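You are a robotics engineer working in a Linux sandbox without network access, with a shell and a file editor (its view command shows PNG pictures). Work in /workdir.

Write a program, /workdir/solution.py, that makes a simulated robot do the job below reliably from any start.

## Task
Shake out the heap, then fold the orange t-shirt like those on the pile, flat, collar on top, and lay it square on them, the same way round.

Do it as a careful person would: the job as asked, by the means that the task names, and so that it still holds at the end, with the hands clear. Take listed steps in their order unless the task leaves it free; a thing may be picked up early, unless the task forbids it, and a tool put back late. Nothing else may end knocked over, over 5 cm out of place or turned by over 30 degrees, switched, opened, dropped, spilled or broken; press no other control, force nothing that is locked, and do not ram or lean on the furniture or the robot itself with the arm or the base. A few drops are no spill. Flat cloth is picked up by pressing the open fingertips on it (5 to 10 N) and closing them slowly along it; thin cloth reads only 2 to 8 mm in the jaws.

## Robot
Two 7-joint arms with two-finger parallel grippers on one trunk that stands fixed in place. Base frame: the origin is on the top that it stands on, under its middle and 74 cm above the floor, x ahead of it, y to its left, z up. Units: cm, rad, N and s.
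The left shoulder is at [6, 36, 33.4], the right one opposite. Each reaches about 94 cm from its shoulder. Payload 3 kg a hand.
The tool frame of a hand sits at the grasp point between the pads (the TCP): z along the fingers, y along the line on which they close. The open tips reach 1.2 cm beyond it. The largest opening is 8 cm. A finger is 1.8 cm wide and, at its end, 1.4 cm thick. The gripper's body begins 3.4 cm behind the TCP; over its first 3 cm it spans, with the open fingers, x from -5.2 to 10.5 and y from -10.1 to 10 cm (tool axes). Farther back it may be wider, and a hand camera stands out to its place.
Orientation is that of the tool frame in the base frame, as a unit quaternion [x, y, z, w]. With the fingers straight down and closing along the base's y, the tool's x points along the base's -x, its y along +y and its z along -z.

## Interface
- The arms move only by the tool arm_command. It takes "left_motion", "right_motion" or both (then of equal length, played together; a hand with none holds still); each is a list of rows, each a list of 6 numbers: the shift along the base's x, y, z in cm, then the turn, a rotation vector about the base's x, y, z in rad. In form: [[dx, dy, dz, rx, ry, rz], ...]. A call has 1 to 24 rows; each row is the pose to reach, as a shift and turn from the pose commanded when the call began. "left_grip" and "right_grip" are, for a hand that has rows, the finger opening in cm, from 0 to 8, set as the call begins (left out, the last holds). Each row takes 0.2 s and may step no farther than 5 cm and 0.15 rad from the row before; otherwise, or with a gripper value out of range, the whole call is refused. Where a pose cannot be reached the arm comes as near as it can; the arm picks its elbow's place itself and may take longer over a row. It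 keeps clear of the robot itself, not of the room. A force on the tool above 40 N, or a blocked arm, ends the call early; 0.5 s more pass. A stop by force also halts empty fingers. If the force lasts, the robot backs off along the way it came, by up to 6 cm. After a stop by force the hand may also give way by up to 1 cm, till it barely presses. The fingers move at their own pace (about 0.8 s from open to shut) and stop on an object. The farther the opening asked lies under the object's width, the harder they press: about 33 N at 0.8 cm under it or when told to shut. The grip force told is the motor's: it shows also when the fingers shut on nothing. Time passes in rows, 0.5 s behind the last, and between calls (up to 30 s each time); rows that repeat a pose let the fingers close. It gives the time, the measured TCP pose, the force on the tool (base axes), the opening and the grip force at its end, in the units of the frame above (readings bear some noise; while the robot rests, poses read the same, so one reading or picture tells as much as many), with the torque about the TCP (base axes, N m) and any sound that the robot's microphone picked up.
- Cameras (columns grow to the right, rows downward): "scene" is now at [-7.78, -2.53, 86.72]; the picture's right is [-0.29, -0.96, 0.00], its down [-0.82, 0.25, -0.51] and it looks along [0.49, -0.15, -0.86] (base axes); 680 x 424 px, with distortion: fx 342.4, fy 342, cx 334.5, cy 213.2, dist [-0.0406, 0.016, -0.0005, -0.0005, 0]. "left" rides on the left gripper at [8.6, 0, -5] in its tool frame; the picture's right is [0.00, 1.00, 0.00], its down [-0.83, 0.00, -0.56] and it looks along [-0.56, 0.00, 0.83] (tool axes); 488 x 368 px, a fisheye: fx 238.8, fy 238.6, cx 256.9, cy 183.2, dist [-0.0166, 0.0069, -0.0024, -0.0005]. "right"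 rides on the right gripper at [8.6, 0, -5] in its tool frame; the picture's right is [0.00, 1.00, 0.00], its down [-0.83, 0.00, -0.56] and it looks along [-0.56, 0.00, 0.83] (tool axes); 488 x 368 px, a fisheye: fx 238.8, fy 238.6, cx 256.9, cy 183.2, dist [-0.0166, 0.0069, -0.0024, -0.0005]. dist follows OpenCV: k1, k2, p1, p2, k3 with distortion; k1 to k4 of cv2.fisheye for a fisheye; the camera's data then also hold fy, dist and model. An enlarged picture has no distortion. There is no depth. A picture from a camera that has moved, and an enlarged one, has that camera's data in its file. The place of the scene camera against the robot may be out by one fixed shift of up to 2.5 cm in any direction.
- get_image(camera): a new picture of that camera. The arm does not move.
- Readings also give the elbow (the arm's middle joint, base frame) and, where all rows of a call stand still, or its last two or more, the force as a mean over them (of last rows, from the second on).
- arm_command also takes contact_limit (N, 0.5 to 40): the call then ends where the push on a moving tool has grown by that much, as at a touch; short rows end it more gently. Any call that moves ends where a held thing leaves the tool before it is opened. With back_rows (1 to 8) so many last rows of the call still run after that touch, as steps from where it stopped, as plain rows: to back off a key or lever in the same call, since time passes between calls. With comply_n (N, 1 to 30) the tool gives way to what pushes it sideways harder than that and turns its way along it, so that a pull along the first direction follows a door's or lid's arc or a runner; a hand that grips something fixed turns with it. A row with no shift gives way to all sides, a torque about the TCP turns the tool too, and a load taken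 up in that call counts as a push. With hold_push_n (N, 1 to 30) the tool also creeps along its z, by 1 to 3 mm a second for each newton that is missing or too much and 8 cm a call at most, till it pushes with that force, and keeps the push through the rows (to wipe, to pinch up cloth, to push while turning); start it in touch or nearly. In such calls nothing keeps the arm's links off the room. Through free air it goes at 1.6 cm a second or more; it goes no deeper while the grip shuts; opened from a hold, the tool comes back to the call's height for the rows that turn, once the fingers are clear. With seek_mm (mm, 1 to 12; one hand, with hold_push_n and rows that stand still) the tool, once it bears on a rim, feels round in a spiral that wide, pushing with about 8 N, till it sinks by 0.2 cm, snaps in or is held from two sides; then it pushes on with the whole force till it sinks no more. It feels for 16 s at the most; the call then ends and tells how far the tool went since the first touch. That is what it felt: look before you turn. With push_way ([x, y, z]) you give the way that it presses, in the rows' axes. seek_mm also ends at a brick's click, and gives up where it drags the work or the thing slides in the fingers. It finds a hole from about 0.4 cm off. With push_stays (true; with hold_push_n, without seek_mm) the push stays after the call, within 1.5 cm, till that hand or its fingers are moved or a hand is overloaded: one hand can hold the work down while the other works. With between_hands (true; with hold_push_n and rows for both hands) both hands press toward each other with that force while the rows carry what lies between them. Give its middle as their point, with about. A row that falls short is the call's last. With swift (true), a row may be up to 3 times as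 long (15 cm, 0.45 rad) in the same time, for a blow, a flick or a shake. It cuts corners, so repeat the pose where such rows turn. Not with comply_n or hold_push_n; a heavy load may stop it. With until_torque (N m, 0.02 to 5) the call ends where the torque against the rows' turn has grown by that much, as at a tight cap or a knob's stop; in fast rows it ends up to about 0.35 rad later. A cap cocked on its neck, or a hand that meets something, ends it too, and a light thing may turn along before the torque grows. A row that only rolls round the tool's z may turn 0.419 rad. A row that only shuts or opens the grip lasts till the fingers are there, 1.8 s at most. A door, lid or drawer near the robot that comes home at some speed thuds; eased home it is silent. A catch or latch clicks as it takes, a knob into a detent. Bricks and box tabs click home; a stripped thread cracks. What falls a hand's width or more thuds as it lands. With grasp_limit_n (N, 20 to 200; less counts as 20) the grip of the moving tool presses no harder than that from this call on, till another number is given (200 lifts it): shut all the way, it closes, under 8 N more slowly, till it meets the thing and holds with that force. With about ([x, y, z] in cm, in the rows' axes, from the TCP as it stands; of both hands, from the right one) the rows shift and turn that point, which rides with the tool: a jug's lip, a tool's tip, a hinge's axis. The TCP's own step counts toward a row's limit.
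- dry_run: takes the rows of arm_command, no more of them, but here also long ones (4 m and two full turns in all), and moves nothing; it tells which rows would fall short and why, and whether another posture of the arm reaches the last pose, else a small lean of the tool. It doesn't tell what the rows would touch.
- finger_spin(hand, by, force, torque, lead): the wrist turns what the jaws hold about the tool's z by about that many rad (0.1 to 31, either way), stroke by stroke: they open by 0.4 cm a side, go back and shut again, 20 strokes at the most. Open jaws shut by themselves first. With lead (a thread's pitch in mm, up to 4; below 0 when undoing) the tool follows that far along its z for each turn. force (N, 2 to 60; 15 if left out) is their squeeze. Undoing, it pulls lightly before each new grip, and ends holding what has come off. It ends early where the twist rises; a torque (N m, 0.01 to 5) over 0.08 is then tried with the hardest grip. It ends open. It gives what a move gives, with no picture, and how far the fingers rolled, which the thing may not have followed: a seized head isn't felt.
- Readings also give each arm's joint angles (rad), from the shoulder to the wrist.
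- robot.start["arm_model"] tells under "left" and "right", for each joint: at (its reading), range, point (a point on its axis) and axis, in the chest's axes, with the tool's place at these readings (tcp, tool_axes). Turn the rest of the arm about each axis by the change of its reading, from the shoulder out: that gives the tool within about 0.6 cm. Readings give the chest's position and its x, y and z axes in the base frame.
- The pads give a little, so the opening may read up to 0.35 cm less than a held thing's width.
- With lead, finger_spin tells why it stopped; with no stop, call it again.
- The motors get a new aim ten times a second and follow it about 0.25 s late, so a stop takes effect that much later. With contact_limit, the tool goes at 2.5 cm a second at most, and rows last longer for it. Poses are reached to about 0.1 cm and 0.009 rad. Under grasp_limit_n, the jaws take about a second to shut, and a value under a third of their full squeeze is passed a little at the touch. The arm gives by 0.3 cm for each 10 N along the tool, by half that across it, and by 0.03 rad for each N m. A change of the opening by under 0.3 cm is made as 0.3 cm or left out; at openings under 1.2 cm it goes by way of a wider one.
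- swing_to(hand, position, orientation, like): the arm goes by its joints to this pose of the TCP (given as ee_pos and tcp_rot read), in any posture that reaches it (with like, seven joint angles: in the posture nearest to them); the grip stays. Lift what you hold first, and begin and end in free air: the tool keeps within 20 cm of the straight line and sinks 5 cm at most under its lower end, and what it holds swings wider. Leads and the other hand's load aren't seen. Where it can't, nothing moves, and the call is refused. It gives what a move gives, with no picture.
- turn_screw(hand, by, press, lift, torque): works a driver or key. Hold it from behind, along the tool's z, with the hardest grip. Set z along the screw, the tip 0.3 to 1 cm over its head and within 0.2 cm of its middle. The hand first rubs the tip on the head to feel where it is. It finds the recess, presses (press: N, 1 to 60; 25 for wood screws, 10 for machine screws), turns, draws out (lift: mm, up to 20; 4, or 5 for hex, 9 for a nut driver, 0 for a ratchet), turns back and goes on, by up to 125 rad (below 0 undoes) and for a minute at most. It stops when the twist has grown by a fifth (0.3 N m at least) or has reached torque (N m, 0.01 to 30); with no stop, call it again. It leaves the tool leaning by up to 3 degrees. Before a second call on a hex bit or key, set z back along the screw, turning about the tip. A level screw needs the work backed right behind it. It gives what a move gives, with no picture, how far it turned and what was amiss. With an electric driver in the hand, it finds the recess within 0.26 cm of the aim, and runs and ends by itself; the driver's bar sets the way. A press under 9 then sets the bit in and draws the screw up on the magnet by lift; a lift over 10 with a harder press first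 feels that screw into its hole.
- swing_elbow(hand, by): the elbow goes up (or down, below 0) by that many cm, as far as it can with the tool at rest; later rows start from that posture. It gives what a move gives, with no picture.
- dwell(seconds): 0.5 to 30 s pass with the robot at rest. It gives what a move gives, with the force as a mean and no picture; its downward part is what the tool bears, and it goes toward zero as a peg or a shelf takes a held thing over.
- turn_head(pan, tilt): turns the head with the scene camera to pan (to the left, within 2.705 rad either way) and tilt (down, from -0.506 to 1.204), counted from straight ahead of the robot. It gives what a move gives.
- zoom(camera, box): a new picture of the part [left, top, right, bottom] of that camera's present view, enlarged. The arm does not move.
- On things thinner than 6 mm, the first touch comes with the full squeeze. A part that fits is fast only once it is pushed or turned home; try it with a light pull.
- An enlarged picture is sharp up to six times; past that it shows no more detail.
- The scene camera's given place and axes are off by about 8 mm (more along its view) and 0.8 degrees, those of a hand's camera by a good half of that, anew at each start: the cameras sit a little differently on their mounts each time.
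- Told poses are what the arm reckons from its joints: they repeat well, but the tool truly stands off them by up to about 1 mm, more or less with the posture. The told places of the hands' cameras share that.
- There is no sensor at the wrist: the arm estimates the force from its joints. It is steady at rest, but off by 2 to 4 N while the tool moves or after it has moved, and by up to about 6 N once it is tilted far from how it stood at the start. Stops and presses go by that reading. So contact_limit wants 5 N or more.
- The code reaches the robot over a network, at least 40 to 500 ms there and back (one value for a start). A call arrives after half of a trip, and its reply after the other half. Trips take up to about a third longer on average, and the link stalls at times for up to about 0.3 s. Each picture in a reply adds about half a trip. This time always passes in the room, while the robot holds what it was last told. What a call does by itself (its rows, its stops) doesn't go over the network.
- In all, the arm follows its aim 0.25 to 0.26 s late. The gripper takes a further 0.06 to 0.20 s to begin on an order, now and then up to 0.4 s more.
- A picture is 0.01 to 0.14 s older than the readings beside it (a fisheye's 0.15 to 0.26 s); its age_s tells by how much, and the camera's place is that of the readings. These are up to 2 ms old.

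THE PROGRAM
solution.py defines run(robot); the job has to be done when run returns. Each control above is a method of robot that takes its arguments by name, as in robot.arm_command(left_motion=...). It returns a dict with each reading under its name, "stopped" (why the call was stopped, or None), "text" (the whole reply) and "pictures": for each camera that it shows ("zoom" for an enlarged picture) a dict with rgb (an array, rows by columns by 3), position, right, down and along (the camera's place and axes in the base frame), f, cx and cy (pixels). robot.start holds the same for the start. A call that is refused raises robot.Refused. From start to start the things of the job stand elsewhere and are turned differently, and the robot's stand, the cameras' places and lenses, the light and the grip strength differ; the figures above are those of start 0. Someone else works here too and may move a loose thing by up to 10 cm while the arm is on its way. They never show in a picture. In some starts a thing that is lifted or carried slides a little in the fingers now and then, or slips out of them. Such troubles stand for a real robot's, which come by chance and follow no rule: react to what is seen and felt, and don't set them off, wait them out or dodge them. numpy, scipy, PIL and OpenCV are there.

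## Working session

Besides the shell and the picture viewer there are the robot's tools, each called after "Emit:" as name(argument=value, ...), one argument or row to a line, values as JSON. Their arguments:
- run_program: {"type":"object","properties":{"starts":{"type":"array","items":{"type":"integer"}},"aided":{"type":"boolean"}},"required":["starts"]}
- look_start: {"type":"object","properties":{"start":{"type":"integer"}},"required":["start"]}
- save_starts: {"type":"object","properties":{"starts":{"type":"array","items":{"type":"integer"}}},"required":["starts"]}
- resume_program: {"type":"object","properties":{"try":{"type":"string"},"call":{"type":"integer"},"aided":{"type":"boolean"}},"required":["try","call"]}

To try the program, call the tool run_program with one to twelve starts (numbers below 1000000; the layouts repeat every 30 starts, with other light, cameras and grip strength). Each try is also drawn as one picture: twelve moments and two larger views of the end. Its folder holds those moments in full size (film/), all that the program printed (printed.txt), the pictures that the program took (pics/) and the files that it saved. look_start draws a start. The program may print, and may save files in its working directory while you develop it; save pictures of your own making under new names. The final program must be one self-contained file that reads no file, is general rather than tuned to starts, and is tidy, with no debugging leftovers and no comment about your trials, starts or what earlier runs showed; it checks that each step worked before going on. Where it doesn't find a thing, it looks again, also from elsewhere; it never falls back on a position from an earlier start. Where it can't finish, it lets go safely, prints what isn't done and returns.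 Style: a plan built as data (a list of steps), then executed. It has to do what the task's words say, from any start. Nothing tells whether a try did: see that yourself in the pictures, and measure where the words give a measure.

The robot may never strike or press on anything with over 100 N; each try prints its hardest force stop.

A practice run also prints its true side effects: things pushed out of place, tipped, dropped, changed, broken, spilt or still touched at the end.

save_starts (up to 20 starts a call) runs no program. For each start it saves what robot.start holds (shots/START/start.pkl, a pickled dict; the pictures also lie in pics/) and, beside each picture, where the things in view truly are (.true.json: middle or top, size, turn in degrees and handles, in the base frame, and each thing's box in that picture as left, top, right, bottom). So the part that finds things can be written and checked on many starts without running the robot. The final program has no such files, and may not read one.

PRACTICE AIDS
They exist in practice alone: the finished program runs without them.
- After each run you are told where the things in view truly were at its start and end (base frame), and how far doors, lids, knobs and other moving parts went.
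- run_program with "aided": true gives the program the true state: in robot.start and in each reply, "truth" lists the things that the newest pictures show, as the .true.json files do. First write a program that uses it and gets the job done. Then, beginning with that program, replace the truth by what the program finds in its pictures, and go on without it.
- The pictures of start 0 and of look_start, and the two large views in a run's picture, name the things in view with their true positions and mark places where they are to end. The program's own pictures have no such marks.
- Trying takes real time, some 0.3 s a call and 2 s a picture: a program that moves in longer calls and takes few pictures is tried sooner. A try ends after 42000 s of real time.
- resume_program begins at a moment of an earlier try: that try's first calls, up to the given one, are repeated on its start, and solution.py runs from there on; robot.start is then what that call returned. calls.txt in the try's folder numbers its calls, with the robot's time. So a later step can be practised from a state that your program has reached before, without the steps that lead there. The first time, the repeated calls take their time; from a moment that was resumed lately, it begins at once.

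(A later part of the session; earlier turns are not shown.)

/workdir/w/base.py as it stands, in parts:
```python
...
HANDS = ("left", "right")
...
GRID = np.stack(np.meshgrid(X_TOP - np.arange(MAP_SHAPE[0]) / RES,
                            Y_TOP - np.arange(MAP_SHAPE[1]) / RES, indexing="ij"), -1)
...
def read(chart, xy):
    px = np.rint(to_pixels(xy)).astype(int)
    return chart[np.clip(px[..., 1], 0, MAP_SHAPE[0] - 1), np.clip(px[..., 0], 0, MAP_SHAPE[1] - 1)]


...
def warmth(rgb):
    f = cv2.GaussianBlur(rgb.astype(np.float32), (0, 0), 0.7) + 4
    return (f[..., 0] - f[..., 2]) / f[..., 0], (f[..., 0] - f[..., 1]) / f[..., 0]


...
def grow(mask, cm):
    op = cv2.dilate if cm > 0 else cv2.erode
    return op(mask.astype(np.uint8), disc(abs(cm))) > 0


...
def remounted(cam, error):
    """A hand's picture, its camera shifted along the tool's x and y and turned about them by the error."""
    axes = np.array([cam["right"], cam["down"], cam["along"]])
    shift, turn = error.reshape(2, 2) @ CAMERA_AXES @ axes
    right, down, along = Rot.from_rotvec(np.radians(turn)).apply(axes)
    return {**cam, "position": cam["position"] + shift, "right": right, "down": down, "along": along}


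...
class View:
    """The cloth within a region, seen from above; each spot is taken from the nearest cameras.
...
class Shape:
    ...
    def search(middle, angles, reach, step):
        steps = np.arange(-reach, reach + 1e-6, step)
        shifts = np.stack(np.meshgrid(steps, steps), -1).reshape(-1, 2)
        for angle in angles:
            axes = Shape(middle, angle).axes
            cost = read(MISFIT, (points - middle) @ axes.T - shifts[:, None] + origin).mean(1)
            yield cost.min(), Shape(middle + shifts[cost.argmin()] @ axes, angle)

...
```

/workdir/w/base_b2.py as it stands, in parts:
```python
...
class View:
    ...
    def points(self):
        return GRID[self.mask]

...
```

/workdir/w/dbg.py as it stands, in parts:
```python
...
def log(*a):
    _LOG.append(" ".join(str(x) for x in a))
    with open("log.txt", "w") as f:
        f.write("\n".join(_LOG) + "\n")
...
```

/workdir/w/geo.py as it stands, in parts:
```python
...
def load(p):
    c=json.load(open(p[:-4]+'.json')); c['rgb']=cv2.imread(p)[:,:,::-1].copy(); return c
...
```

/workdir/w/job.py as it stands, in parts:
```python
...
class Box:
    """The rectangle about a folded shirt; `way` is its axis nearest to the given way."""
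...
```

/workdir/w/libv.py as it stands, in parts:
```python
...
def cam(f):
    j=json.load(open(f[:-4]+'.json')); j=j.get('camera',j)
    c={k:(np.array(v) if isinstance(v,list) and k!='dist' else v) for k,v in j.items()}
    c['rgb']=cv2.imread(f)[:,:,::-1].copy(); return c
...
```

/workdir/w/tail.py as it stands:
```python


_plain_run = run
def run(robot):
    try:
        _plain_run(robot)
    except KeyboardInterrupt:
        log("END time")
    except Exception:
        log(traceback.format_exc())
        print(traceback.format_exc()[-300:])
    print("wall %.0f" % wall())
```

```bash
cd /workdir/w; sed -n 450,890p job.py
```

```text
        """Raises the shirt between the hands and draws its upper edge taut."""
        rig = self.rig
        span = norm(rig.tcp("right") - rig.tcp("left"))
        self.go(*self.raising(rig.tcp("left"), rig.tcp("right")))
        if max(rig.askew(h) for h in HANDS) > 0.5:
            self.go(wide(HANG, 46, -90, min(span, 24)))
            rig.straighten(HANDS, 0.3)
            self.go(wide(HANG, 46, -90, span))
        rig.move(wide(HANG, 46, -90, min(span + 24, 56)), step=1.0, contact_limit=6)
        self.check_hold()
        self.span = norm(rig.tcp("right") - rig.tcp("left")) - 1.5
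        log("TAUT %.1f" % self.span)

    def flick(self):
        self.go(*(wide(HANG + (dx, 0), 46, -90, self.span) for dx in (0, 9, -5, 9, 0)), step=14.5, swift=True)

    def look_at_hanging(self):
        return Hanging(self.rig.closeup(self.scene, Hanging.SPOTS[::20, ::20]), self.span, self.pile_side - 4)

    def draw_in(self, ends, inward):
        """The legs that lower the shirt beyond the far edge and draw it in against `inward`, nearly to `ends`."""
        middle, span = (ends["left"] + ends["right"]) / 2, norm(ends["right"] - ends["left"])
        angle = line_angle(ends["left"], ends["right"])
        beyond = middle + inward * (self.far + 4 - min(p[0] for p in ends.values())) / inward[0]
        return [wide(np.array([self.far + 7, beyond[1]]), 38, -90, span), wide(beyond, 7, angle, span),
                wide(middle + 14 * inward, 5, angle, span)], angle

    def lay(self, hold):
        """Lays the hanging shirt on the table: folded at the held edge if that is one of its sides."""
        hanging = self.look_at_hanging()
        self.failed, self.face_down = [], hanging.shows_front
        hem_hand = "left" if hanging.hem_leftward + {"left": 8, None: 6, "right": 0}[hold.hem_hand] > 0 else "right"
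        sleeve_u = hold.sleeve_u if hem_hand == hold.hem_hand else CUFF_U
        log("LAY", hanging.by_side, hem_hand, hold.hem_hand, "u %.1f" % sleeve_u, "front" if self.face_down else "back")
        if not hanging.by_side:
            self.lay_flat(hanging.by_end)
        elif hem_hand == "left":
            self.lay_by_side(sleeve_u)
        else:
            self.lay_to_swap(sleeve_u)

    def lay_flat(self, by_end):
        """Draws the shirt onto the table. A last rise pulls its far edge in, but would double a held hem."""
        span = min(self.span, 48)
        y = min(-24, self.left_end - 5 - span) if by_end else max(-14 - span / 2, self.side + 4)
        reach, heights = (22.0, (4.5,)) if by_end else (24.5, (10, 2.8))
        right = np.array([6 + np.sqrt(max(reach ** 2 - (y + 36) ** 2, 14 ** 2)), y])
        ends = {"right": right, "left": right - span * direction(-79)}
        legs, angle = self.draw_in(ends, direction(0))
        middle = (ends["left"] + ends["right"]) / 2
        self.go(*legs, *(wide(middle, z, angle, span) for z in heights))
        self.held_line, self.laid = (ends["left"], ends["right"]), None
        self.survey(*self.let_go({h: (0, 0) for h in HANDS}))

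    def lay_to_swap(self, sleeve_u):
        """Puts the held side down pointing away from the robot, so that each hand can take the other's end."""
        span = min(self.span - 2, 29)
        middle = np.array([self.far - 4.5 - span / 2, 1.0])
        self.go(wide(middle + (6, -18), 42, -50, span), wide(middle + (2, -15), 22, -20, span),
                wide(middle + (0, -11), 7, -5, span), wide(middle, 2.8, 0, span))
        self.held_line, self.laid = (self.rig.at["left"][:2], self.rig.at["right"][:2]), None
        self.survey(*self.let_go({h: (0, 0) for h in HANDS}))
        self.swapped_u = sleeve_u

    # ---- folding

    def fold_side(self, shape, side, held, turns):
        """The legs that turn a side over. `held` gives for each hand its spot of the shirt, its crease,
        and its height and tilt at the end. A long flap stops short, or it would drag its crease along."""
        legs = []
        for turn in turns:
            leg = {}
            for h, ((u, v), crease, lands, tilt) in held.items():
                short = (0.3 + 0.38 * (u - HEM_SPOT[0])) * np.clip(turn / 90 - 1, 0, 1)
                past, z = arc(u - short - crease, turn, lands)
                leg[h] = reaching(h, shape.place((side * (crease - past), v)), z, self.rig.at[h][3],
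                                  side * shape.axes[0] * tilt * turn / 180)
            legs.append(leg)
        return legs

    def lay_by_side(self, sleeve_u):
        """Draws the shirt, held by a hem corner and a sleeve, onto the table and folds that side over."""
        shape = Shape((self.far - 23.0, self.left_end - 21.0), -92.0)
        sleeve = HEM_SPOT + (4.0, np.sqrt((self.span - 0.7) ** 2 - 4.0 ** 2))
        ends = {"left": shape.place(HEM_SPOT), "right": shape.place(sleeve)}
        legs, angle = self.draw_in(ends, direction(-8))
        self.go(*legs, {"left": reaching("left", shape.place(HEM_SPOT - (1.5, 0)), 4.5, angle),
                        "right": reaching("right", shape.place((12.6, sleeve[1])), 0.9 * sleeve_u - 7.15, angle + 180)})
        held = {"left": (HEM_SPOT + (0, 0.6), self.crease - 0.9, 2.9, 20),
                "right": ((sleeve_u, sleeve[1] - 1.2), self.crease + 0.85, 3.4, 20)}
        self.go(*self.fold_side(shape, NEAR, held, (90, 130, 180)), step=3.0)
        self.laid, self.held_line = shape, (ends["left"], ends["right"])
        self.survey(*self.let_go({h: -3.5 * shape.axes[0] for h in HANDS}))

    def landmarks(self, view, shape, side):
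        """Grips at the hem corner, the upper sleeve edge and the sleeve tip of a side, each with its flaw."""
        def way(u, v):
            return np.array([u * side, v]) @ shape.axes

        found = {}
        corner = shape.place(HEM * (side, 1))
        tip = view.extreme(corner, unit(way(1, -1)), 0.3, 8.0)
        if tip is not None:
            step = way(BITE, -1.7)
            square = norm(tip - corner) < 3 and view.around(tip)[1] @ unit(way(1, -1)) > 0.9
            grip = Grip(tip, step, norm(step), pads=shape.angle) if square else Grip(tip, view.around(tip)[1])
            found["hem"] = grip, norm(tip - corner)
        cuff = shape.place(SLEEVE * (side, 1))
        tip = view.extreme(cuff, way(1, 0), 0.6, 7.0 if self.on_table(cuff, 0) else 14.0)
        if tip is not None:
            found["sleeve"] = Grip(tip, view.around(tip)[1]), norm(tip - cuff) * (1 if self.on_table(cuff, 0) else 0.4)
        out = unit(way(0.65, 0.76))
        for u in np.arange(21.5, 15, -1):
            spot = shape.place((side * u, np.interp(u, (SHOULDER_SEAM[0], SLEEVE[0]), (SHOULDER_SEAM[1], SLEEVE[1]))))
            tip = view.extreme(spot, out, 3.0, 3.5)
            if tip is not None and self.on_table(tip, 1.4) and view.around(tip)[1] @ out > 0.85:
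                found["shoulder"] = Grip(tip, out, BITE, 3.0, heading(out) + 90), norm(tip - spot) + 0.5 * (21.5 - u)
                break
        return found

    def lies_face_down(self, view):
        return self.face_down and len(view.marks) < 0.22 * len(self.pile.view.marks)

    def fresh(self, *spots):
        """How far the farthest of these spots lies from the edge that was held last."""
        if not self.held_line:
            return 15.0
        left, right = self.held_line
        return max(abs(cross(unit(right - left), spot - left)) for spot in spots)

    def pairs_by_shape(self, view, shape):
        """The holds on a shirt that lies mostly open."""
        for side in (FAR,) if self.laid else (NEAR, FAR):
            marks = self.landmarks(view, shape, side)
            for name, worth in (("shoulder", 11), ("sleeve", 9)):
                if name in marks and "hem" in marks:
                    (hem, flaw), (upper, other_flaw) = marks["hem"], marks[name]
                    for hem_hand, pair in (("left", as_pair(hem, upper)), ("right", as_pair(upper, hem))):
                        if pair:
                            left, right = pair["left"].xy, pair["right"].xy
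                            keeps_face = (cross(right - left, shape.middle - left) > 0) == (hem_hand == "left")
                            merit = worth - 0.5 * (flaw + other_flaw) + 1.0 * (keeps_face == self.lies_face_down(view))
                            merit -= 2 * (hem_hand == "right")
                            merit -= 5 * (self.fresh(left, right) < 11)
                            u = abs(shape.own(upper.caught())[0]) if name == "shoulder" else CUFF_U
                            yield Hold(merit, pair, hem_hand, u)

    def pairs_by_tips(self, view):
        """Pairs of tips of the outline, best far from the edge held last and with an armpit between them."""
        tips = [tip for tip in view.corners() if tip[0][0] < self.far + 0.5]
        for a, b in itertools.permutations(tips, 2):
            span = norm(a[0] - b[0])
            pair = as_pair(Grip(a[0], a[1]), Grip(b[0], b[1])) if 18 < span < 44 else None
            if pair:
                beside = cross(unit(b[0] - a[0]), view.points[::16] - a[0])
                cut_off = min((beside > 1).mean(), (beside < -1).mean())
                armpit = min(view.notch(a[0], b[0]) / 4.5, 1)
                merit = 0.75 * (a[2] + b[2]) + self.fresh(a[0], b[0]) / 12 + 2 * armpit - 2 * cut_off - abs(span - 28) / 20
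                yield Hold(merit, pair)

    def pairs_by_swap(self, view):
        """The two ends that were just put down, each for the other hand."""
        near, far = self.held_line
        tips = [view.extreme(spot, direction(deg), 0.3, 6.0) for spot, deg in ((far, 55), (near, 125))]
        if all(tip is not None for tip in tips):
            pair = as_pair(*(Grip(tip, view.around(tip)[1]) for tip in tips))
            if pair:
                yield Hold(8.5, pair, "left", self.swapped_u)

    def choose_hold(self, view, shape):
        holds = list(self.pairs_by_tips(view))
        if self.swapped_u:
            holds += self.pairs_by_swap(view)
        if view.area > 0.5 * AREA and shape.matched(view) > 62:
            holds += self.pairs_by_shape(view, shape)
        holds = [hold for hold in sorted(holds, key=lambda hold: -hold.merit) if not self.has_failed(hold.grips.values())]
        log("options", [(round(float(o[0]), 1), o[2], round(float(o[3]), 1)) for o in holds[:6]])
        for hold in holds[:6]:
            low = {h: g.pose(0) for h, g in hold.grips.items()}
            if self.rig.feasible(hovering(hold.grips), low, *self.raising(low["left"][:3], low["right"][:3])[:2]):
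                return hold
        return None

    def near_edge(self, view, shape):
        """How far the folded side lies from the shirt's middle, at distances from the hem."""
        own = shape.own(view.points)
        vs = np.arange(3.0, 39.0, 3.5)
        return vs, np.array([own[abs(own[:, 1] - v) < 1.5, 0].max(initial=0) for v in vs])

    def side_is_folded(self, view, shape):
        """Whether the shirt lies face down, its near side folded in far enough and its far side smooth."""
        vs, edge = self.near_edge(view, shape)
        far_half = np.vstack([(-5, 1), HALF[:-1] * 0.95 + (0, 1), (-5, 39)]) * (FAR, 1)
        marks = self.landmarks(view, shape, FAR)
        off = edge - self.crease
        log("folded? face_down", self.lies_face_down(view), "print %.1f cover %.2f off" % (len(view.marks) / RES ** 2, shape.covered(view, far_half)), off.round(1), {k: round(float(m[1]), 1) for k, m in marks.items()})
        return (self.lies_face_down(view) and shape.covered(view, far_half) > 0.95 and np.abs(off).max() < 2.2
                and all(name in marks and marks[name][1] < 2.5 for name in ("hem", "shoulder")))

    def lift_and_lay(self, hold, flat):
        self.attempt(hold.grips, flat=flat)
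        self.lift()
        self.lay(hold)

    def spread(self):
        """Takes the shirt up again and again till it lies open, face down, with its near side folded."""
        effort = 0
        while True:
            view = self.view or self.survey()
            self.shape = shape = fit_shape(view, self.laid)
            share = view.area / AREA
            log("ROUND t=%.0f area %.2f matched %.0f spilt %.0f angle %.0f middle" % (self.rig.state["t"], share, shape.matched(view), shape.spilt(view), shape.angle), shape.middle.round(1), "laid", self.laid and self.laid.middle.round(1))
            show("survey", view.rgb, view.mask, [c[0] for c in view.corners()], [shape.place(PATTERN)])
            if self.laid and self.side_is_folded(view, shape):
                return
            if wall() > LIMIT: raise KeyboardInterrupt  #dbg
            if self.laid and shape.matched(view) < 70:
                self.laid, shape = None, fit_shape(view)
            hopeful = share > 0.26 and effort < (13 if self.swapped_u or shape.matched(view) > 75 else 7)
            hold = self.choose_hold(view, shape) if hopeful and self.seconds() < GIVE_UP else None
            self.swapped_u = None
            if not hold:
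                raise Trouble("the shirt does not lie open")
            show("pair", view.rgb, view.mask, [g.xy for g in hold.grips.values()])
            self.try_to(self.lift_and_lay, hold, share > 0.6)
            effort += 1 if self.span > SHORTEST_SIDE else 2

    def fold_far_side(self):
        """Draws the shirt outward by its far side and folds that in, evening out the near side's error."""
        view, shape = self.view, self.shape
        self.laid = self.held_line = None
        marks = self.landmarks(view, shape, FAR)
        pair = as_pair(marks["hem"][0], marks["shoulder"][0])
        if not pair:
            raise Trouble("the far side is out of reach")
        near_line = np.polyfit(*self.near_edge(view, shape), 1)
        self.pinch(pair)
        outward, up = -shape.axes[0], shape.axes[1]
        shift = outward * np.clip(self.far - 12.2 - shape.middle[0], 3, 12)
        shift += up * np.clip(pair["left"].tip[1] + 8.5 - self.pile_side, 0, 3)
        held = {}
        for h, stretch, creep, lands, tilt in (("left", -0.5, -1.1, 3.0, 20), ("right", 1.0, 1.5, 3.8, 6)):
            spot = shape.own(pair[h].caught()) * (FAR, 1) + (0, stretch)
            held[h] = spot, self.crease + creep - 0.5 * (np.polyval(near_line, spot[1]) - self.crease), lands, tilt
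        self.shape = shape = Shape(shape.middle + shift, shape.angle)
        log("FAR", {h: (v[0].round(1).tolist(), round(float(v[1]), 1)) for h, v in held.items()}, shape.middle.round(1), shape.angle, near_line.round(3))
        drawn = {h: reaching(h, shape.place(held[h][0] * (FAR, 1)), 2.3, pair[h].yaw) for h in HANDS}
        self.go(drawn, *self.fold_side(shape, FAR, held, (45, 90, 130, 180)), step=2.6)
        self.box = Box(self.survey(*self.let_go({"left": -3.5 * outward, "right": 3.0 * up}), z=0.7), up)
        self.measured("strip")  #dbg

    def measured(self, name):  #dbg
        box = self.box  #dbg
        log("MEASURE", name, box.middle.round(1), "%.0f %.1f x %.1f fill %.2f jut" % (box.angle, box.width, box.length, box.fill), box.jut.round(1))
        show(name, self.view.rgb, self.view.mask, [], [box.corners])
        self.rig.closeup(self.scene, np.dstack([GRID, np.zeros(MAP_SHAPE)])[50:210:20, 170:430:20])  #dbg
#dbg
    def misfolded(self, length, slack):
        """What is amiss with the folded shirt on the table, if anything."""
        box = self.box
        if abs(box.width - self.pile.width - 0.5) > 1.8 or abs(box.length - length) > slack:
            return f"it measures {box.width:.1f} by {box.length:.1f} cm"
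        if box.fill < 0.95 or (box.jut > (1.5, 2.2)).any():
            return "it is not square, or a part sticks out"
        return None

    def check_strip(self):
        return self.misfolded(LENGTH + 0.4, 1.9)

    def check_packet(self):
        return self.misfolded(self.pile.length + 0.9, 1.3)

    def take_end(self, thick, tilt, opening):
        """Pinches both corners of the end opposite the collar, the far one with the left hand."""
        box, view = self.box, self.view
        angle = line_angle(np.zeros(2), box.across)
        end = view.points[(view.points - box.middle) @ box.way < 5 - box.length / 2]
        middle = box.middle - box.way * box.length / 2 + box.across * np.median((end - box.middle) @ box.across)
        pair = {}
        for hand, side in (("left", -1), ("right", 1)):
            grip = Grip(middle + side * box.across * GAP / 2, -box.way, BITE * opening / 4, 3.0, opening=opening)
            grip.thick, grip.tilt, grip.above, grip.wary = thick, tilt, 11.0, 8.0 * (hand == "left")
            pair[hand] = grip.taken_by(hand, angle + 90 * (side + 1), 12)
            if not pair[hand]:
                raise Trouble("the end of the shirt is out of reach")
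        self.go(parted(hovering(pair), box.way))
        self.rig.straighten(HANDS)
        self.pinch(pair)
        return angle

    def hands_middle(self):
        return (self.rig.at["left"][:2] + self.rig.at["right"][:2]) / 2

    def fold_in_half(self):
        """Lays the hem over toward the collar, leaving the collar's part as long as the pile."""
        box = self.box
        angle = self.take_end(0.25, 2.5, 4.0)
        start, up = self.hands_middle(), box.way
        rope = box.length - self.pile.length - 5.3
        way_over = rope + arc(rope, 180, 5.0)[0]
        start = start - up * np.clip(min(way_over - 23 - start[1], self.pile_side - 3.0 - start[1]), 1, 7)
        end = start + way_over * up

        def over(high, apart, splay, fades):
            legs = [tight(self.hands_middle() - up, 3.5, angle), tight(start, 4.0, angle)]
            for turn in (30, 60, 90, 120, 150, 180):
                past, z = arc(rope, turn, 5.0, high)
                middle = start + (rope + past) * up
                crowded = np.clip(middle[1] / 15 + 1, 0, 1) if fades else 1
                legs.append(tight(middle, z, angle, apart=11 + crowded * (np.array(apart) - 11), splay=splay * crowded))
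            return legs

        styles = (((20, 11), 0, False), ((20, 20), 22, True), ((26, 16), 0, False))
        ways = [over(high, *style) for high in (0.75, 0.55) for style in styles]
        self.go(*self.rig.first_feasible(ways, ways[3], 3.6), step=3.6)
        self.holding.clear()
        self.rig.still(HANDS, 1, grip=4)
        legs = [tight(end + s * up, z, angle) for s, z in ((3.2, 5.3), (2.5, 10), (-10, 16))]
        self.box = Box(self.survey(*legs, parted(legs[-1], up), z=1.2), up)
        self.measured("packet")  #dbg

    # ---- onto the pile

    def lay_on_pile(self):
        """Carries the packet hanging from its fold and lays it down from the collar on, which turns it over."""
        rig, box = self.rig, self.box
        self.find_pile()
        self.to_survey()
        pile, angle = self.pile, self.take_end(0.8, 5.0, 4.5)
        start, up, rope = self.hands_middle(), box.way, box.length + 0.5
        high, goal = pile.z + rope + 6, line_angle(np.zeros(2), pile.across)
        turning = np.linspace((40, start[1] + 8 * up[1], angle), (42, 4, goal), 8)
        ways = [[tight(start + 2 * up, 7, angle), tight(start + 8 * up, 18, angle, apart=apart),
                 *(tight(p[:2], high, p[2], apart=apart) for p in turning)] for apart in ((11, 11), (20, 11), (26, 16))]
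        self.go(*rig.first_feasible(ways, ways[1], 3.4), step=3.4)
        rig.closeup(self.scene, np.array([(42, y, z) for y in (-14, 22) for z in (4, 38)]))  #dbg

        def over(s, z, lean):
            return tight(pile.middle + s * pile.way - 0.3 * pile.across, pile.z + z, goal, -lean * pile.way)

        edge = box.length / 2 + 0.3
        self.go(over(3, rope + 5, 35), step=3.5)
        for inside, lean in itertools.product((-1.0, 0.5, 2.0, 3.5, 5.0, 7.0), (45, 65)):
            s = inside - pile.length / 2
            legs = [over(s, rope + 3.5, lean), over(s, rope - 0.5, lean), over(s + 2.5, rope - 3.0, lean),
                    over(min(s + 12, 3), rope - 11, 45), over(edge - 4.3, 6.0, 40), over(edge - 1.8, 3.6, 40)]
            if rig.feasible(*legs):
                break
        log("PLACE", inside, lean)
        self.go(legs[0], step=3.0, rest=3)
        self.go(*legs[1:], step=2.2)
        legs = self.let_go({h: 3.0 * pile.way for h in HANDS}, 4.5)
        self.go(*legs, {"left": pose((46, 40), 30, -90, (0, 10)), "right": pose((46, 5), 32, 90)}, {"right": ASIDE["right"]})

    def check_stack(self):
        """What is amiss with the shirt on the pile, if anything."""
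        pile = self.pile
        stack = Pile(self.pile_pictures(), (pile.z + 2, pile.z + 5))
        self.go({"left": pose((45, 2), 40, -90)})
        self.final_picture(stack)  #dbg
        if len(stack.view.marks) < 0.4 * len(pile.view.marks):
            return "its front is not on top"
        shift = (stack.view.marks.mean(0) - pile.view.marks.mean(0)) @ pile.axes.T
        log("DONE print shift", shift.round(1), "overhang", pile.overhang(stack.view).round(1), "turn %.0f" % wrap(stack.angle - pile.angle))
        if (np.abs(shift) > (2.2, 5.5)).any() or (pile.overhang(stack.view) > (2.3, 2.8)).any():
            return "it is not square on the pile"
        return "a part sticks out" if (stack.jut > (1.5, 2.0)).any() else None

    def final_picture(self, stack):  #dbg
        self.robot.turn_head(pan=0.55, tilt=0.95)  #dbg
        self.rig.closeup(self.rig.picture("scene"), np.array([[*(self.pile.middle + d), 4] for d in ((18, 18), (-18, -18), (18, -18), (-18, 18))]))  #dbg
        log("FINAL", TRUTH, TRUTH_ALL)
        self.robot.turn_head(pan=-0.1, tilt=0.85)  #dbg
#dbg
    def take_back(self):
        """Fetches the shirt from on or beside the pile and puts it on the table."""
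        pile = self.pile
        self.to_survey()
        if View([self.rig.picture(h) for h in HANDS], self.region).area > 150:
            return
        beside = View(self.pile_pictures(), Pile.REGION & ~grow(pile.view.mask, 4.5), pile.z / 2)
        spot = beside.points[norm(beside.points - beside.centre).argmin()] if beside.area > 40 else pile.middle + 6 * pile.way
        grip = Grip(spot, pile.way, 0.0, opening=6.0).taken_by("left", heading(spot - SHOULDER["left"][:2]))
        if not grip:
            raise Trouble("the shirt is out of reach")
        grip.thick = pile.z + 4
        self.go(hovering({"left": grip}), grip={"left": grip.opening})
        self.rig.straighten(["left"])
        self.catch({"left": grip})
        self.recover()


# ---------------------------------------------------------------- the plan

# `check` tells what is amiss after the action. After a setback, `undo` runs and the plan goes on from `again`.
Step = namedtuple("Step", "name action check again undo", defaults=(None, None, None))

PLAN = [
    Step("find the table", Job.find_table, again="find the table"),
    Step("calibrate the hand cameras", Job.calibrate, again="find the table"),
    Step("find the table's edges anew", Job.find_table, again="find the table"),
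    Step("find the pile", Job.find_pile, again="find the table"),
    Step("shake out the heap", Job.shake_out, again="shake out the heap"),
    Step("spread the shirt and fold one side in", Job.spread, again="find the pile"),
    Step("fold the other side in", Job.fold_far_side, Job.check_strip, "spread the shirt and fold one side in"),
    Step("fold it in half", Job.fold_in_half, Job.check_packet, "shake out the heap"),
    Step("lay it on the pile", Job.lay_on_pile, Job.check_stack, "find the pile", Job.take_back),
]
LAST_FRESH_START, GIVE_UP, MOST_SETBACKS = 1000, 1500, 15


def run(robot):
    job, names = Job(robot), [step.name for step in PLAN]
    index = setbacks = 0
    while index < len(PLAN):
        step = PLAN[index]
        log("STEP", step.name)
        try:
            step.action(job)
            flaw = step.check and step.check(job)
            if flaw and job.seconds() < LAST_FRESH_START:
                raise Trouble(flaw)
            if flaw:
                print(f"Not neat after '{step.name}': {flaw}.")
            index += 1
        except Trouble as trouble:
            print(f"Setback at '{step.name}': {trouble}.")
            log("TROUBLE", trouble)
            job.recover()
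            setbacks += 1
            if setbacks > MOST_SETBACKS or job.seconds() > GIVE_UP:
                print("Not done:", "; ".join(names[index:]))
                return
            if step.undo:
                job.try_to(step.undo, job)
            if wall() > LIMIT: raise KeyboardInterrupt  #dbg
            index = names.index(step.again)
```

```bash
cd /workdir/w; cat dbg.py base.py job.py > ../solution.py; echo "
PLAN = PLAN[:3]
" >> ../solution.py; cat tail.py >> ../solution.py; python3 -c "import ast;ast.parse(open('../solution.py').read())"; cat t42.py
```

```text
from libv import *
import sys,pickle
exec(open('dbg.py').read()+open('base.py').read()); src=open('job.py').read(); exec(src[:src.index('# ---------------------------------------------------------------- the plan')])
show=lambda *a:None; log=lambda *a:None
out={}
for run in sys.argv[1:]:
 for d in sorted(glob.glob(f'/workdir/runs/{run}_start*')):
  far=float([l for l in open(d+'/log.txt') if l.startswith('table')][0].split()[1])
  region=(GRID[...,0]<far+.3)&(GRID[...,0]>20)&(GRID[...,1]>-42)&(GRID[...,1]<14); prev=None
  for f in sorted(glob.glob(d+'/pics/*_left.png')):
    n=int(os.path.basename(f)[:3]); g=d+'/pics/%03d_right.png'%(n+1)
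    if not(n and os.path.exists(g)): continue
    cs=[cam(f),cam(g)]
    if cs[0]['position'][2]<44: continue
    B=View(cs,region,.7)
    if B.area<200: prev=None; continue
    b=Box(B,np.array([0,-1.]))
    if prev and b.length<26: print(prev[0],'packet %+.1f'%(b.angle-prev[1]))
    elif prev: print(prev[0])
    prev=None
    if not(15<b.width<21 and 39<b.length<46 and b.fill>.95): continue
    V=[View([c],region,0.7) for c in cs]; both=V[0].known&V[1].known
    ms=[GRID[v.mask&both&(abs(GRID[...,1]+12)<8)] for v in V]
    own=(B.points-b.middle)@b.axes.T
    w=[np.ptp(own[abs(own[:,1]-s)<1.5,0]) for s in (-18,-6,14)]
    dx=ms[1][:,0].mean()-ms[0][:,0].mean()
    prev=('%s dx(R-L) %+.2f widths %.1f %.1f %.1f angle %.1f'%(d[-2:],dx,*w,b.angle),b.angle)
    out[d[-2:]]=(f,g,far,dx)
pickle.dump(out,open('/tmp/strips.pkl','wb'))
```

Emit:
run_program(
  starts=[36,37,38,39,40,41,42,43,44,45,46,47],
  aided=true,
)

```text
start 36: the program ran to its end; ended at 44 s after 28 calls; force stops 0; side effects: none; picture: runs/021_start36/film.png
truly, at the start (base frame, cm): orange t-shirt middle [41.5, -19.4, 2.7], its own corners (two of the hem, then the upper outer ends) [[42.5, -19.0, 0.1], [36.6, -18.4, 0.1], [32.6, -18.0, 0.2], [50.6, -20.4, 0.1]], the middle of its top edge [33.4, -12.3, 0.3], 24% lying open
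truly, at the end (base frame, cm): orange t-shirt middle [41.5, -19.4, 2.7], its own corners (two of the hem, then the upper outer ends) [[42.5, -19.0, 0.1], [36.6, -18.4, 0.1], [32.6, -18.0, 0.2], [50.6, -20.4, 0.1]], the middle of its top edge [33.4, -12.3, 0.3], 24% lying open
wall 130

start 37: the program ran to its end; ended at 46 s after 28 calls; force stops 0; side effects: none; picture: runs/021_start37/film.png
truly, at the start (base frame, cm): orange t-shirt middle [40.7, -18.7, 2.8], its own corners (two of the hem, then the upper outer ends) [[45.8, -14.6, 0.2], [37.0, -12.0, 0.2], [33.0, -12.9, 0.1], [50.0, -19.8, 0.1]], the middle of its top edge [33.3, -25.7, 0.2], 20% lying open
truly, at the end (base frame, cm): orange t-shirt middle [40.7, -18.7, 2.8], its own corners (two of the hem, then the upper outer ends) [[45.8, -14.6, 0.2], [37.0, -12.0, 0.2], [33.0, -12.9, 0.1], [50.0, -19.8, 0.1]], the middle of its top edge [33.3, -25.7, 0.2], 20% lying open
wall 141

start 38: the program ran to its end; ended at 44 s after 28 calls; force stops 0; side effects: none; picture: runs/021_start38/film.png
truly, at the start (base frame, cm): orange t-shirt middle [40.7, -17.9, 2.7], its own corners (two of the hem, then the upper outer ends) [[40.9, -16.8, 0.1], [37.4, -21.6, 0.1], [35.0, -24.8, 0.2], [46.2, -10.5, 0.1]], the middle of its top edge [30.5, -21.3, 0.3], 25% lying open
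truly, at the end (base frame, cm): orange t-shirt middle [40.7, -17.9, 2.7], its own corners (two of the hem, then the upper outer ends) [[40.9, -16.8, 0.1], [37.4, -21.6, 0.1], [35.0, -24.8, 0.2], [46.2, -10.5, 0.1]], the middle of its top edge [30.5, -21.3, 0.3], 25% lying open
wall 129

start 39: the program ran to its end; ended at 45 s after 28 calls; force stops 0; side effects: none; picture: runs/021_start39/film.png
truly, at the start (base frame, cm): orange t-shirt middle [40.5, -17.8, 2.7], its own corners (two of the hem, then the upper outer ends) [[40.5, -16.7, 0.1], [37.8, -21.9, 0.1], [35.8, -25.4, 0.2], [45.0, -9.8, 0.1]], the middle of its top edge [30.9, -22.5, 0.3], 25% lying open
truly, at the end (base frame, cm): orange t-shirt middle [40.5, -17.8, 2.7], its own corners (two of the hem, then the upper outer ends) [[40.5, -16.7, 0.1], [37.8, -21.9, 0.1], [35.8, -25.4, 0.2], [45.0, -9.8, 0.1]], the middle of its top edge [30.9, -22.5, 0.3], 25% lying open
wall 130

start 40: the program ran to its end; ended at 51 s after 28 calls; force stops 0; side effects: none; picture: runs/021_start40/film.png
truly, at the start (base frame, cm): orange t-shirt middle [40.9, -19.5, 2.8], its own corners (two of the hem, then the upper outer ends) [[47.4, -19.8, 0.2], [42.6, -12.0, 0.2], [39.1, -10.0, 0.1], [47.0, -26.5, 0.1]], the middle of its top edge [30.7, -19.6, 0.2], 20% lying open
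truly, at the end (base frame, cm): orange t-shirt middle [40.9, -19.5, 2.8], its own corners (two of the hem, then the upper outer ends) [[47.4, -19.8, 0.2], [42.6, -12.0, 0.2], [39.1, -10.0, 0.1], [47.0, -26.5, 0.1]], the middle of its top edge [30.7, -19.6, 0.2], 20% lying open
wall 149

start 41: the program ran to its end; ended at 49 s after 28 calls; force stops 0; side effects: none; picture: runs/021_start41/film.png
truly, at the start (base frame, cm): orange t-shirt middle [39.2, -18.4, 2.8], its own corners (two of the hem, then the upper outer ends) [[35.3, -13.1, 0.2], [32.4, -21.9, 0.2], [33.1, -25.8, 0.1], [40.7, -9.2, 0.1]], the middle of its top edge [45.9, -26.1, 0.2], 20% lying open
truly, at the end (base frame, cm): orange t-shirt middle [39.2, -18.4, 2.8], its own corners (two of the hem, then the upper outer ends) [[35.3, -13.1, 0.2], [32.4, -21.9, 0.2], [33.1, -25.8, 0.1], [40.7, -9.2, 0.1]], the middle of its top edge [45.9, -26.1, 0.2], 20% lying open
wall 148

start 42: the program ran to its end; ended at 47 s after 28 calls; force stops 0; side effects: none; picture: runs/021_start42/film.png
truly, at the start (base frame, cm): orange t-shirt middle [41.3, -18.6, 2.7], its own corners (two of the hem, then the upper outer ends) [[42.0, -17.7, 0.1], [36.6, -20.0, 0.1], [32.9, -21.5, 0.2], [49.8, -15.1, 0.1]], the middle of its top edge [30.9, -16.2, 0.3], 24% lying open
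truly, at the end (base frame, cm): orange t-shirt middle [41.3, -18.6, 2.7], its own corners (two of the hem, then the upper outer ends) [[42.0, -17.7, 0.1], [36.6, -20.0, 0.1], [32.9, -21.5, 0.2], [49.8, -15.1, 0.1]], the middle of its top edge [30.9, -16.2, 0.3], 24% lying open
wall 137

start 43: the program ran to its end; ended at 56 s after 28 calls; force stops 0; side effects: none; picture: runs/021_start43/film.png
truly, at the start (base frame, cm): orange t-shirt middle [40.2, -20.3, 2.8], its own corners (two of the hem, then the upper outer ends) [[43.2, -26.1, 0.2], [47.5, -18.0, 0.2], [47.4, -14.0, 0.1], [37.3, -29.2, 0.1]], the middle of its top edge [34.9, -11.6, 0.2], 21% lying open
truly, at the end (base frame, cm): orange t-shirt middle [40.2, -20.3, 2.8], its own corners (two of the hem, then the upper outer ends) [[43.2, -26.1, 0.2], [47.5, -18.0, 0.2], [47.4, -14.0, 0.1], [37.3, -29.2, 0.1]], the middle of its top edge [34.9, -11.6, 0.2], 21% lying open
wall 150

start 44: the program ran to its end; ended at 46 s after 28 calls; force stops 0; side effects: none; picture: runs/021_start44/film.png
truly, at the start (base frame, cm): orange t-shirt middle [39.5, -20.3, 2.8], its own corners (two of the hem, then the upper outer ends) [[38.1, -26.7, 0.2], [46.6, -23.2, 0.2], [49.1, -20.0, 0.1], [31.6, -25.3, 0.1]], the middle of its top edge [40.8, -10.2, 0.2], 20% lying open
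truly, at the end (base frame, cm): orange t-shirt middle [39.5, -20.3, 2.8], its own corners (two of the hem, then the upper outer ends) [[38.1, -26.7, 0.2], [46.6, -23.2, 0.2], [49.1, -20.0, 0.1], [31.6, -25.3, 0.1]], the middle of its top edge [40.8, -10.2, 0.2], 20% lying open
wall 134

start 45: the program ran to its end; ended at 47 s after 28 calls; force stops 0; side effects: none; picture: runs/021_start45/film.png
truly, at the start (base frame, cm): orange t-shirt middle [39.2, -17.7, 2.7], its own corners (two of the hem, then the upper outer ends) [[38.5, -16.9, 0.1], [40.2, -22.6, 0.1], [41.2, -26.4, 0.2], [36.8, -8.8, 0.1]], the middle of its top edge [35.7, -27.8, 0.3], 24% lying open
truly, at the end (base frame, cm): orange t-shirt middle [39.2, -17.7, 2.7], its own corners (two of the hem, then the upper outer ends) [[38.5, -16.9, 0.1], [40.2, -22.6, 0.1], [41.2, -26.4, 0.2], [36.8, -8.8, 0.1]], the middle of its top edge [35.7, -27.8, 0.3], 24% lying open
wall 138

start 46: the program ran to its end; ended at 56 s after 28 calls; force stops 0; side effects: none; picture: runs/021_start46/film.png
truly, at the start (base frame, cm): orange t-shirt middle [39.1, -20.2, 2.8], its own corners (two of the hem, then the upper outer ends) [[35.9, -25.9, 0.2], [45.0, -25.2, 0.2], [48.4, -22.9, 0.1], [30.1, -22.5, 0.1]], the middle of its top edge [43.6, -11.0, 0.2], 20% lying open
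truly, at the end (base frame, cm): orange t-shirt middle [39.1, -20.2, 2.8], its own corners (two of the hem, then the upper outer ends) [[35.9, -25.9, 0.2], [45.0, -25.2, 0.2], [48.4, -22.9, 0.1], [30.1, -22.5, 0.1]], the middle of its top edge [43.6, -11.0, 0.2], 20% lying open
wall 163

start 47: the program ran to its end; ended at 44 s after 28 calls; force stops 0; side effects: none; picture: runs/021_start47/film.png
truly, at the start (base frame, cm): orange t-shirt middle [38.8, -20.6, 2.7], its own corners (two of the hem, then the upper outer ends) [[38.6, -21.7, 0.1], [42.3, -17.2, 0.1], [45.0, -14.2, 0.2], [32.7, -27.6, 0.1]], the middle of its top edge [49.2, -18.1, 0.3], 25% lying open
truly, at the end (base frame, cm): orange t-shirt middle [38.8, -20.6, 2.7], its own corners (two of the hem, then the upper outer ends) [[38.6, -21.7, 0.1], [42.3, -17.2, 0.1], [45.0, -14.2, 0.2], [32.7, -27.6, 0.1]], the middle of its top edge [49.2, -18.1, 0.3], 25% lying open
wall 130
```

```bash
cd /workdir; for s in $(seq 36 47); do echo $s $(grep -h "^CAL\|TROUBLE\|OFF" runs/021_start$s/log.txt | tr '\n' '|'); done
cat > w/t43.py <<'E'
from libv import *
import sys,pickle,re
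exec(open('dbg.py').read()+open('base.py').read()); src=open('job.py').read(); exec(src[:src.index('# ---------------------------------------------------------------- the plan')])
show=lambda *a:None; log=lambda *a:None
S=pickle.load(open('/tmp/strips.pkl','rb'))
for s,(f,g,far,dx) in S.items():
    err={l.split()[1]:np.array(eval(re.search(r'\[.*\]',l).group())) for l in open(f'/workdir/runs/021_start{s}/log.txt') if l.startswith('CAL')}
    region=(GRID[...,0]<far+1.3)&(GRID[...,0]>20)&(GRID[...,1]>-42)&(GRID[...,1]<14)
    line=s
    for fix in (0,1):
        cs=[cam(f),cam(g)]
        if fix: cs=[remounted(c,err[h]) for c,h in zip(cs,HANDS)]
        V=[View([c],region,0.7) for c in cs]; both=V[0].known&V[1].known
        ms=[GRID[v.mask&both&(abs(GRID[...,1]+12)<8)] for v in V]
        # y mismatch by correlation of warmth
        a,b=[warmth(v.rgb)[0]*grow(both,-2) for v in V]
        B=View(cs,region,.7); bx=Box(B,np.array([0,-1.]))
        ends=[(v.points[:,1].max(),v.points[:,1].min()) for v in V]
        line+='   | dx %+.2f  L %.1f W %.1f ends dy %+.1f %+.1f'%(ms[1][:,0].mean()-ms[0][:,0].mean(),bx.length,bx.width,ends[1][0]-ends[0][0],ends[1][1]-ends[0][1])
    print(line)
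E
cd w; python3 t43.py
```

```text
36 CAL left [-0.35, 0.7, 0.04, -0.28] 0.12|CAL right [0.03, 0.25, -0.19, -0.21] 0.06|
37 CAL left [0.13, -0.3, -0.71, -0.49] 0.05|CAL right [-0.26, -0.14, -0.45, -0.7] 0.05|
38 CAL left [0.13, -0.06, -0.33, -0.44] 0.09|CAL right [-0.1, 0.35, 0.32, -0.35] 0.11|
39 CAL left [0.04, 0.61, -0.05, -0.53] 0.06|CAL right [1.2, -0.44, -0.36, -0.48] 0.10|
40 CAL left [-0.27, -0.08, -0.96, -0.45] 0.06|CAL right [-0.85, 1.29, -0.05, 0.6] 0.11|
41 CAL left [0.17, -0.36, -0.35, -1.02] 0.07|CAL right [0.04, -0.2, 0.15, 0.17] 0.03|
42 CAL left [0.08, -0.79, -0.42, -0.34] 0.10|CAL right [-0.18, -0.08, -0.26, 0.06] 0.04|
43 CAL left [0.45, -0.69, 0.36, 0.2] 0.06|CAL right [-0.27, -0.09, 0.23, 0.12] 0.06|
44 CAL left [-0.88, 0.66, -0.02, 0.47] 0.09|CAL right [0.2, 0.67, 0.13, 0.08] 0.07|
45 CAL left [0.64, -0.37, -0.27, -0.53] 0.08|CAL right [-0.64, -0.46, -0.1, -0.52] 0.07|
46 CAL left [-0.08, -0.38, -0.06, 0.62] 0.10|CAL right [0.86, 0.54, -0.37, -0.47] 0.07|
47 CAL left [-0.01, 0.52, -0.19, 0.25] 0.07|CAL right [-0.15, 0.73, 0.5, -0.21] 0.05|Traceback (most recent call last):
  File "/workdir/w/t43.py", line 7, in <module>
    err={l.split()[1]:np.array(eval(re.search(r'\[.*\]',l).group())) for l in open(f'/workdir/runs/021_start{s}/log.txt') if l.startswith('CAL')}
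                                                                              ~~~~^^^^^^^^^^^^^^^^^^^^^^^^^^^^^^^^^^^^^^^
FileNotFoundError: [Errno 2] No such file or directory: '/workdir/runs/021_start30/log.txt'
```

```bash
cd /workdir/w; python3 t42.py 020 >/dev/null; python3 t43.py
```

```text
36   | dx +1.26  L 43.3 W 17.3 ends dy -0.2 -1.8   | dx +0.12  L 42.7 W 17.2 ends dy +0.5 -0.8
37   | dx +0.26  L 44.2 W 16.6 ends dy -1.2 -2.0   | dx -0.32  L 43.2 W 16.7 ends dy +0.2 -0.5
38   | dx +0.67  L 43.5 W 17.4 ends dy -0.8 -1.5   | dx +0.32  L 42.8 W 17.4 ends dy +0.2 -0.5
39   | dx +0.66  L 42.9 W 17.0 ends dy +1.0 +0.2   | dx +0.16  L 43.3 W 17.0 ends dy +1.0 +0.2
40   | dx +2.27  L 43.8 W 18.0 ends dy +1.5 -2.5   | dx +0.10  L 42.9 W 17.5 ends dy +1.8 -1.0
42   | dx +0.01  L 43.0 W 19.3 ends dy +0.8 -0.8   | dx +0.21  L 42.7 W 19.4 ends dy +0.8 -0.2
43   | dx -0.84  L 42.7 W 19.0 ends dy +1.0 -1.2   | dx +0.48  L 43.0 W 19.0 ends dy +0.2 -1.8
44   | dx +1.38  L 42.9 W 17.4 ends dy +1.5 +0.2   | dx +0.18  L 42.6 W 17.3 ends dy +1.5 +0.2
45   | dx -0.12  L 43.3 W 17.7 ends dy -0.5 -2.0   | dx +0.33  L 42.4 W 17.7 ends dy +0.8 -0.8
46   | dx +0.39  L 41.9 W 18.2 ends dy +1.5 +0.8   | dx +0.04  L 42.8 W 18.1 ends dy +0.8 -0.8
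47   | dx +1.11  L 42.6 W 17.2 ends dy +1.2 -0.2   | dx +0.15  L 42.4 W 17.1 ends dy +1.8 -0.5
```

```bash
cd /workdir/w; python3 t42.py 019; echo; python3 t42.py 020; diff <(grep -n "crease - 0\|-1.1, 3.0\|crease + 0.85" job_b5.py) <(grep -n "crease - 0\|-1.1, 3.0\|crease + 0.85" job_b6.py); grep -n "for h, stretch" job_b5.py;  grep -n 'held = {"left"' job_b5.py
```

```text
30 dx(R-L) -0.70 widths 17.0 18.9 19.4 angle -92.5 packet +6.0
31 dx(R-L) -0.83 widths 19.5 19.9 19.0 angle -96.5 packet -2.7
32 dx(R-L) -0.28 widths 18.6 18.9 18.6 angle -94.4 packet +0.8
33 dx(R-L) +0.02 widths 17.1 18.1 19.1 angle -92.7 packet +0.0
34 dx(R-L) +0.65 widths 15.8 18.1 18.8 angle -88.8 packet -0.2
34 dx(R-L) +0.67 widths 17.8 18.3 18.0 angle -92.6 packet +5.1
35 dx(R-L) +0.64 widths 17.3 17.6 17.7 angle -91.2 packet +1.2
54 dx(R-L) +0.26 widths 17.5 18.1 18.2 angle -95.9 packet +0.7
55 dx(R-L) +0.19 widths 14.8 17.8 18.8 angle -89.8 packet +2.8
56 dx(R-L) +0.43 widths 17.3 18.1 17.6 angle -94.0 packet +4.1
57 dx(R-L) +0.17 widths 18.8 19.2 19.2 angle -93.1 packet +4.6
58 dx(R-L) +0.03 widths 17.3 18.4 18.2 angle -92.9 packet +6.8
59 dx(R-L) +0.92 widths 15.3 16.6 17.5 angle -91.9 packet +5.5

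36 dx(R-L) +1.26 widths 15.5 17.3 18.5 angle -90.9 packet +2.5
37 dx(R-L) +0.26 widths 16.2 16.8 17.8 angle -92.5 packet +2.4
38 dx(R-L) +0.67 widths 16.5 18.0 17.5 angle -91.6 packet +3.4
39 dx(R-L) +0.68 widths 14.8 17.3 18.0 angle -91.6
39 dx(R-L) +0.69 widths 15.0 17.3 18.1 angle -91.6
39 dx(R-L) +0.66 widths 16.5 17.4 17.1 angle -92.5 packet +4.7
40 dx(R-L) +2.27 widths 15.8 16.8 18.8 angle -89.0 packet +4.3
42 dx(R-L) +0.01 widths 19.6 19.6 19.5 angle -94.8 packet +0.4
43 dx(R-L) -0.86 widths 18.8 19.2 19.0 angle -97.0 packet -0.6
43 dx(R-L) -0.84 widths 19.1 19.4 18.8 angle -94.3 packet -1.8
44 dx(R-L) +1.36 widths 14.5 17.3 18.3 angle -89.2
44 dx(R-L) +1.41 widths 14.5 17.3 18.3 angle -89.1
44 dx(R-L) +1.44 widths 16.3 17.3 17.8 angle -88.5 packet +2.7
44 dx(R-L) +1.38 widths 15.8 17.3 18.0 angle -89.8 packet +4.2
45 dx(R-L) -0.12 widths 17.0 17.8 18.8 angle -92.6 packet +5.1
46 dx(R-L) +0.39 widths 17.6 18.4 18.3 angle -92.6 packet +0.9
47 dx(R-L) +1.11 widths 15.0 17.0 18.3 angle -89.4 packet +3.0
1,2c1,3
< 516:        held = {"left": (HEM_SPOT + (0, 0.6), self.crease - 0.5, 2.9, 20),
< 517:                "right": ((sleeve_u, sleeve[1] - 1.2), self.crease + 0.85, 3.4, 20)}
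---
> 520:        held = {"left": (HEM_SPOT + (0, 0.6), self.crease - 0.9, 2.9, 20),
> 521:                "right": ((sleeve_u, sleeve[1] - 1.2), self.crease + 0.85, 3.4, 20)}
> 673:        for h, stretch, creep, lands, tilt in (("left", -0.5, -1.1, 3.0, 20), ("right", 1.0, 1.5, 3.8, 6)):
676:        for h, stretch, creep, lands, tilt in (("left", -0.5, -0.3, 3.0, 20), ("right", 1.0, 1.5, 3.8, 6)):
516:        held = {"left": (HEM_SPOT + (0, 0.6), self.crease - 0.5, 2.9, 20),
```

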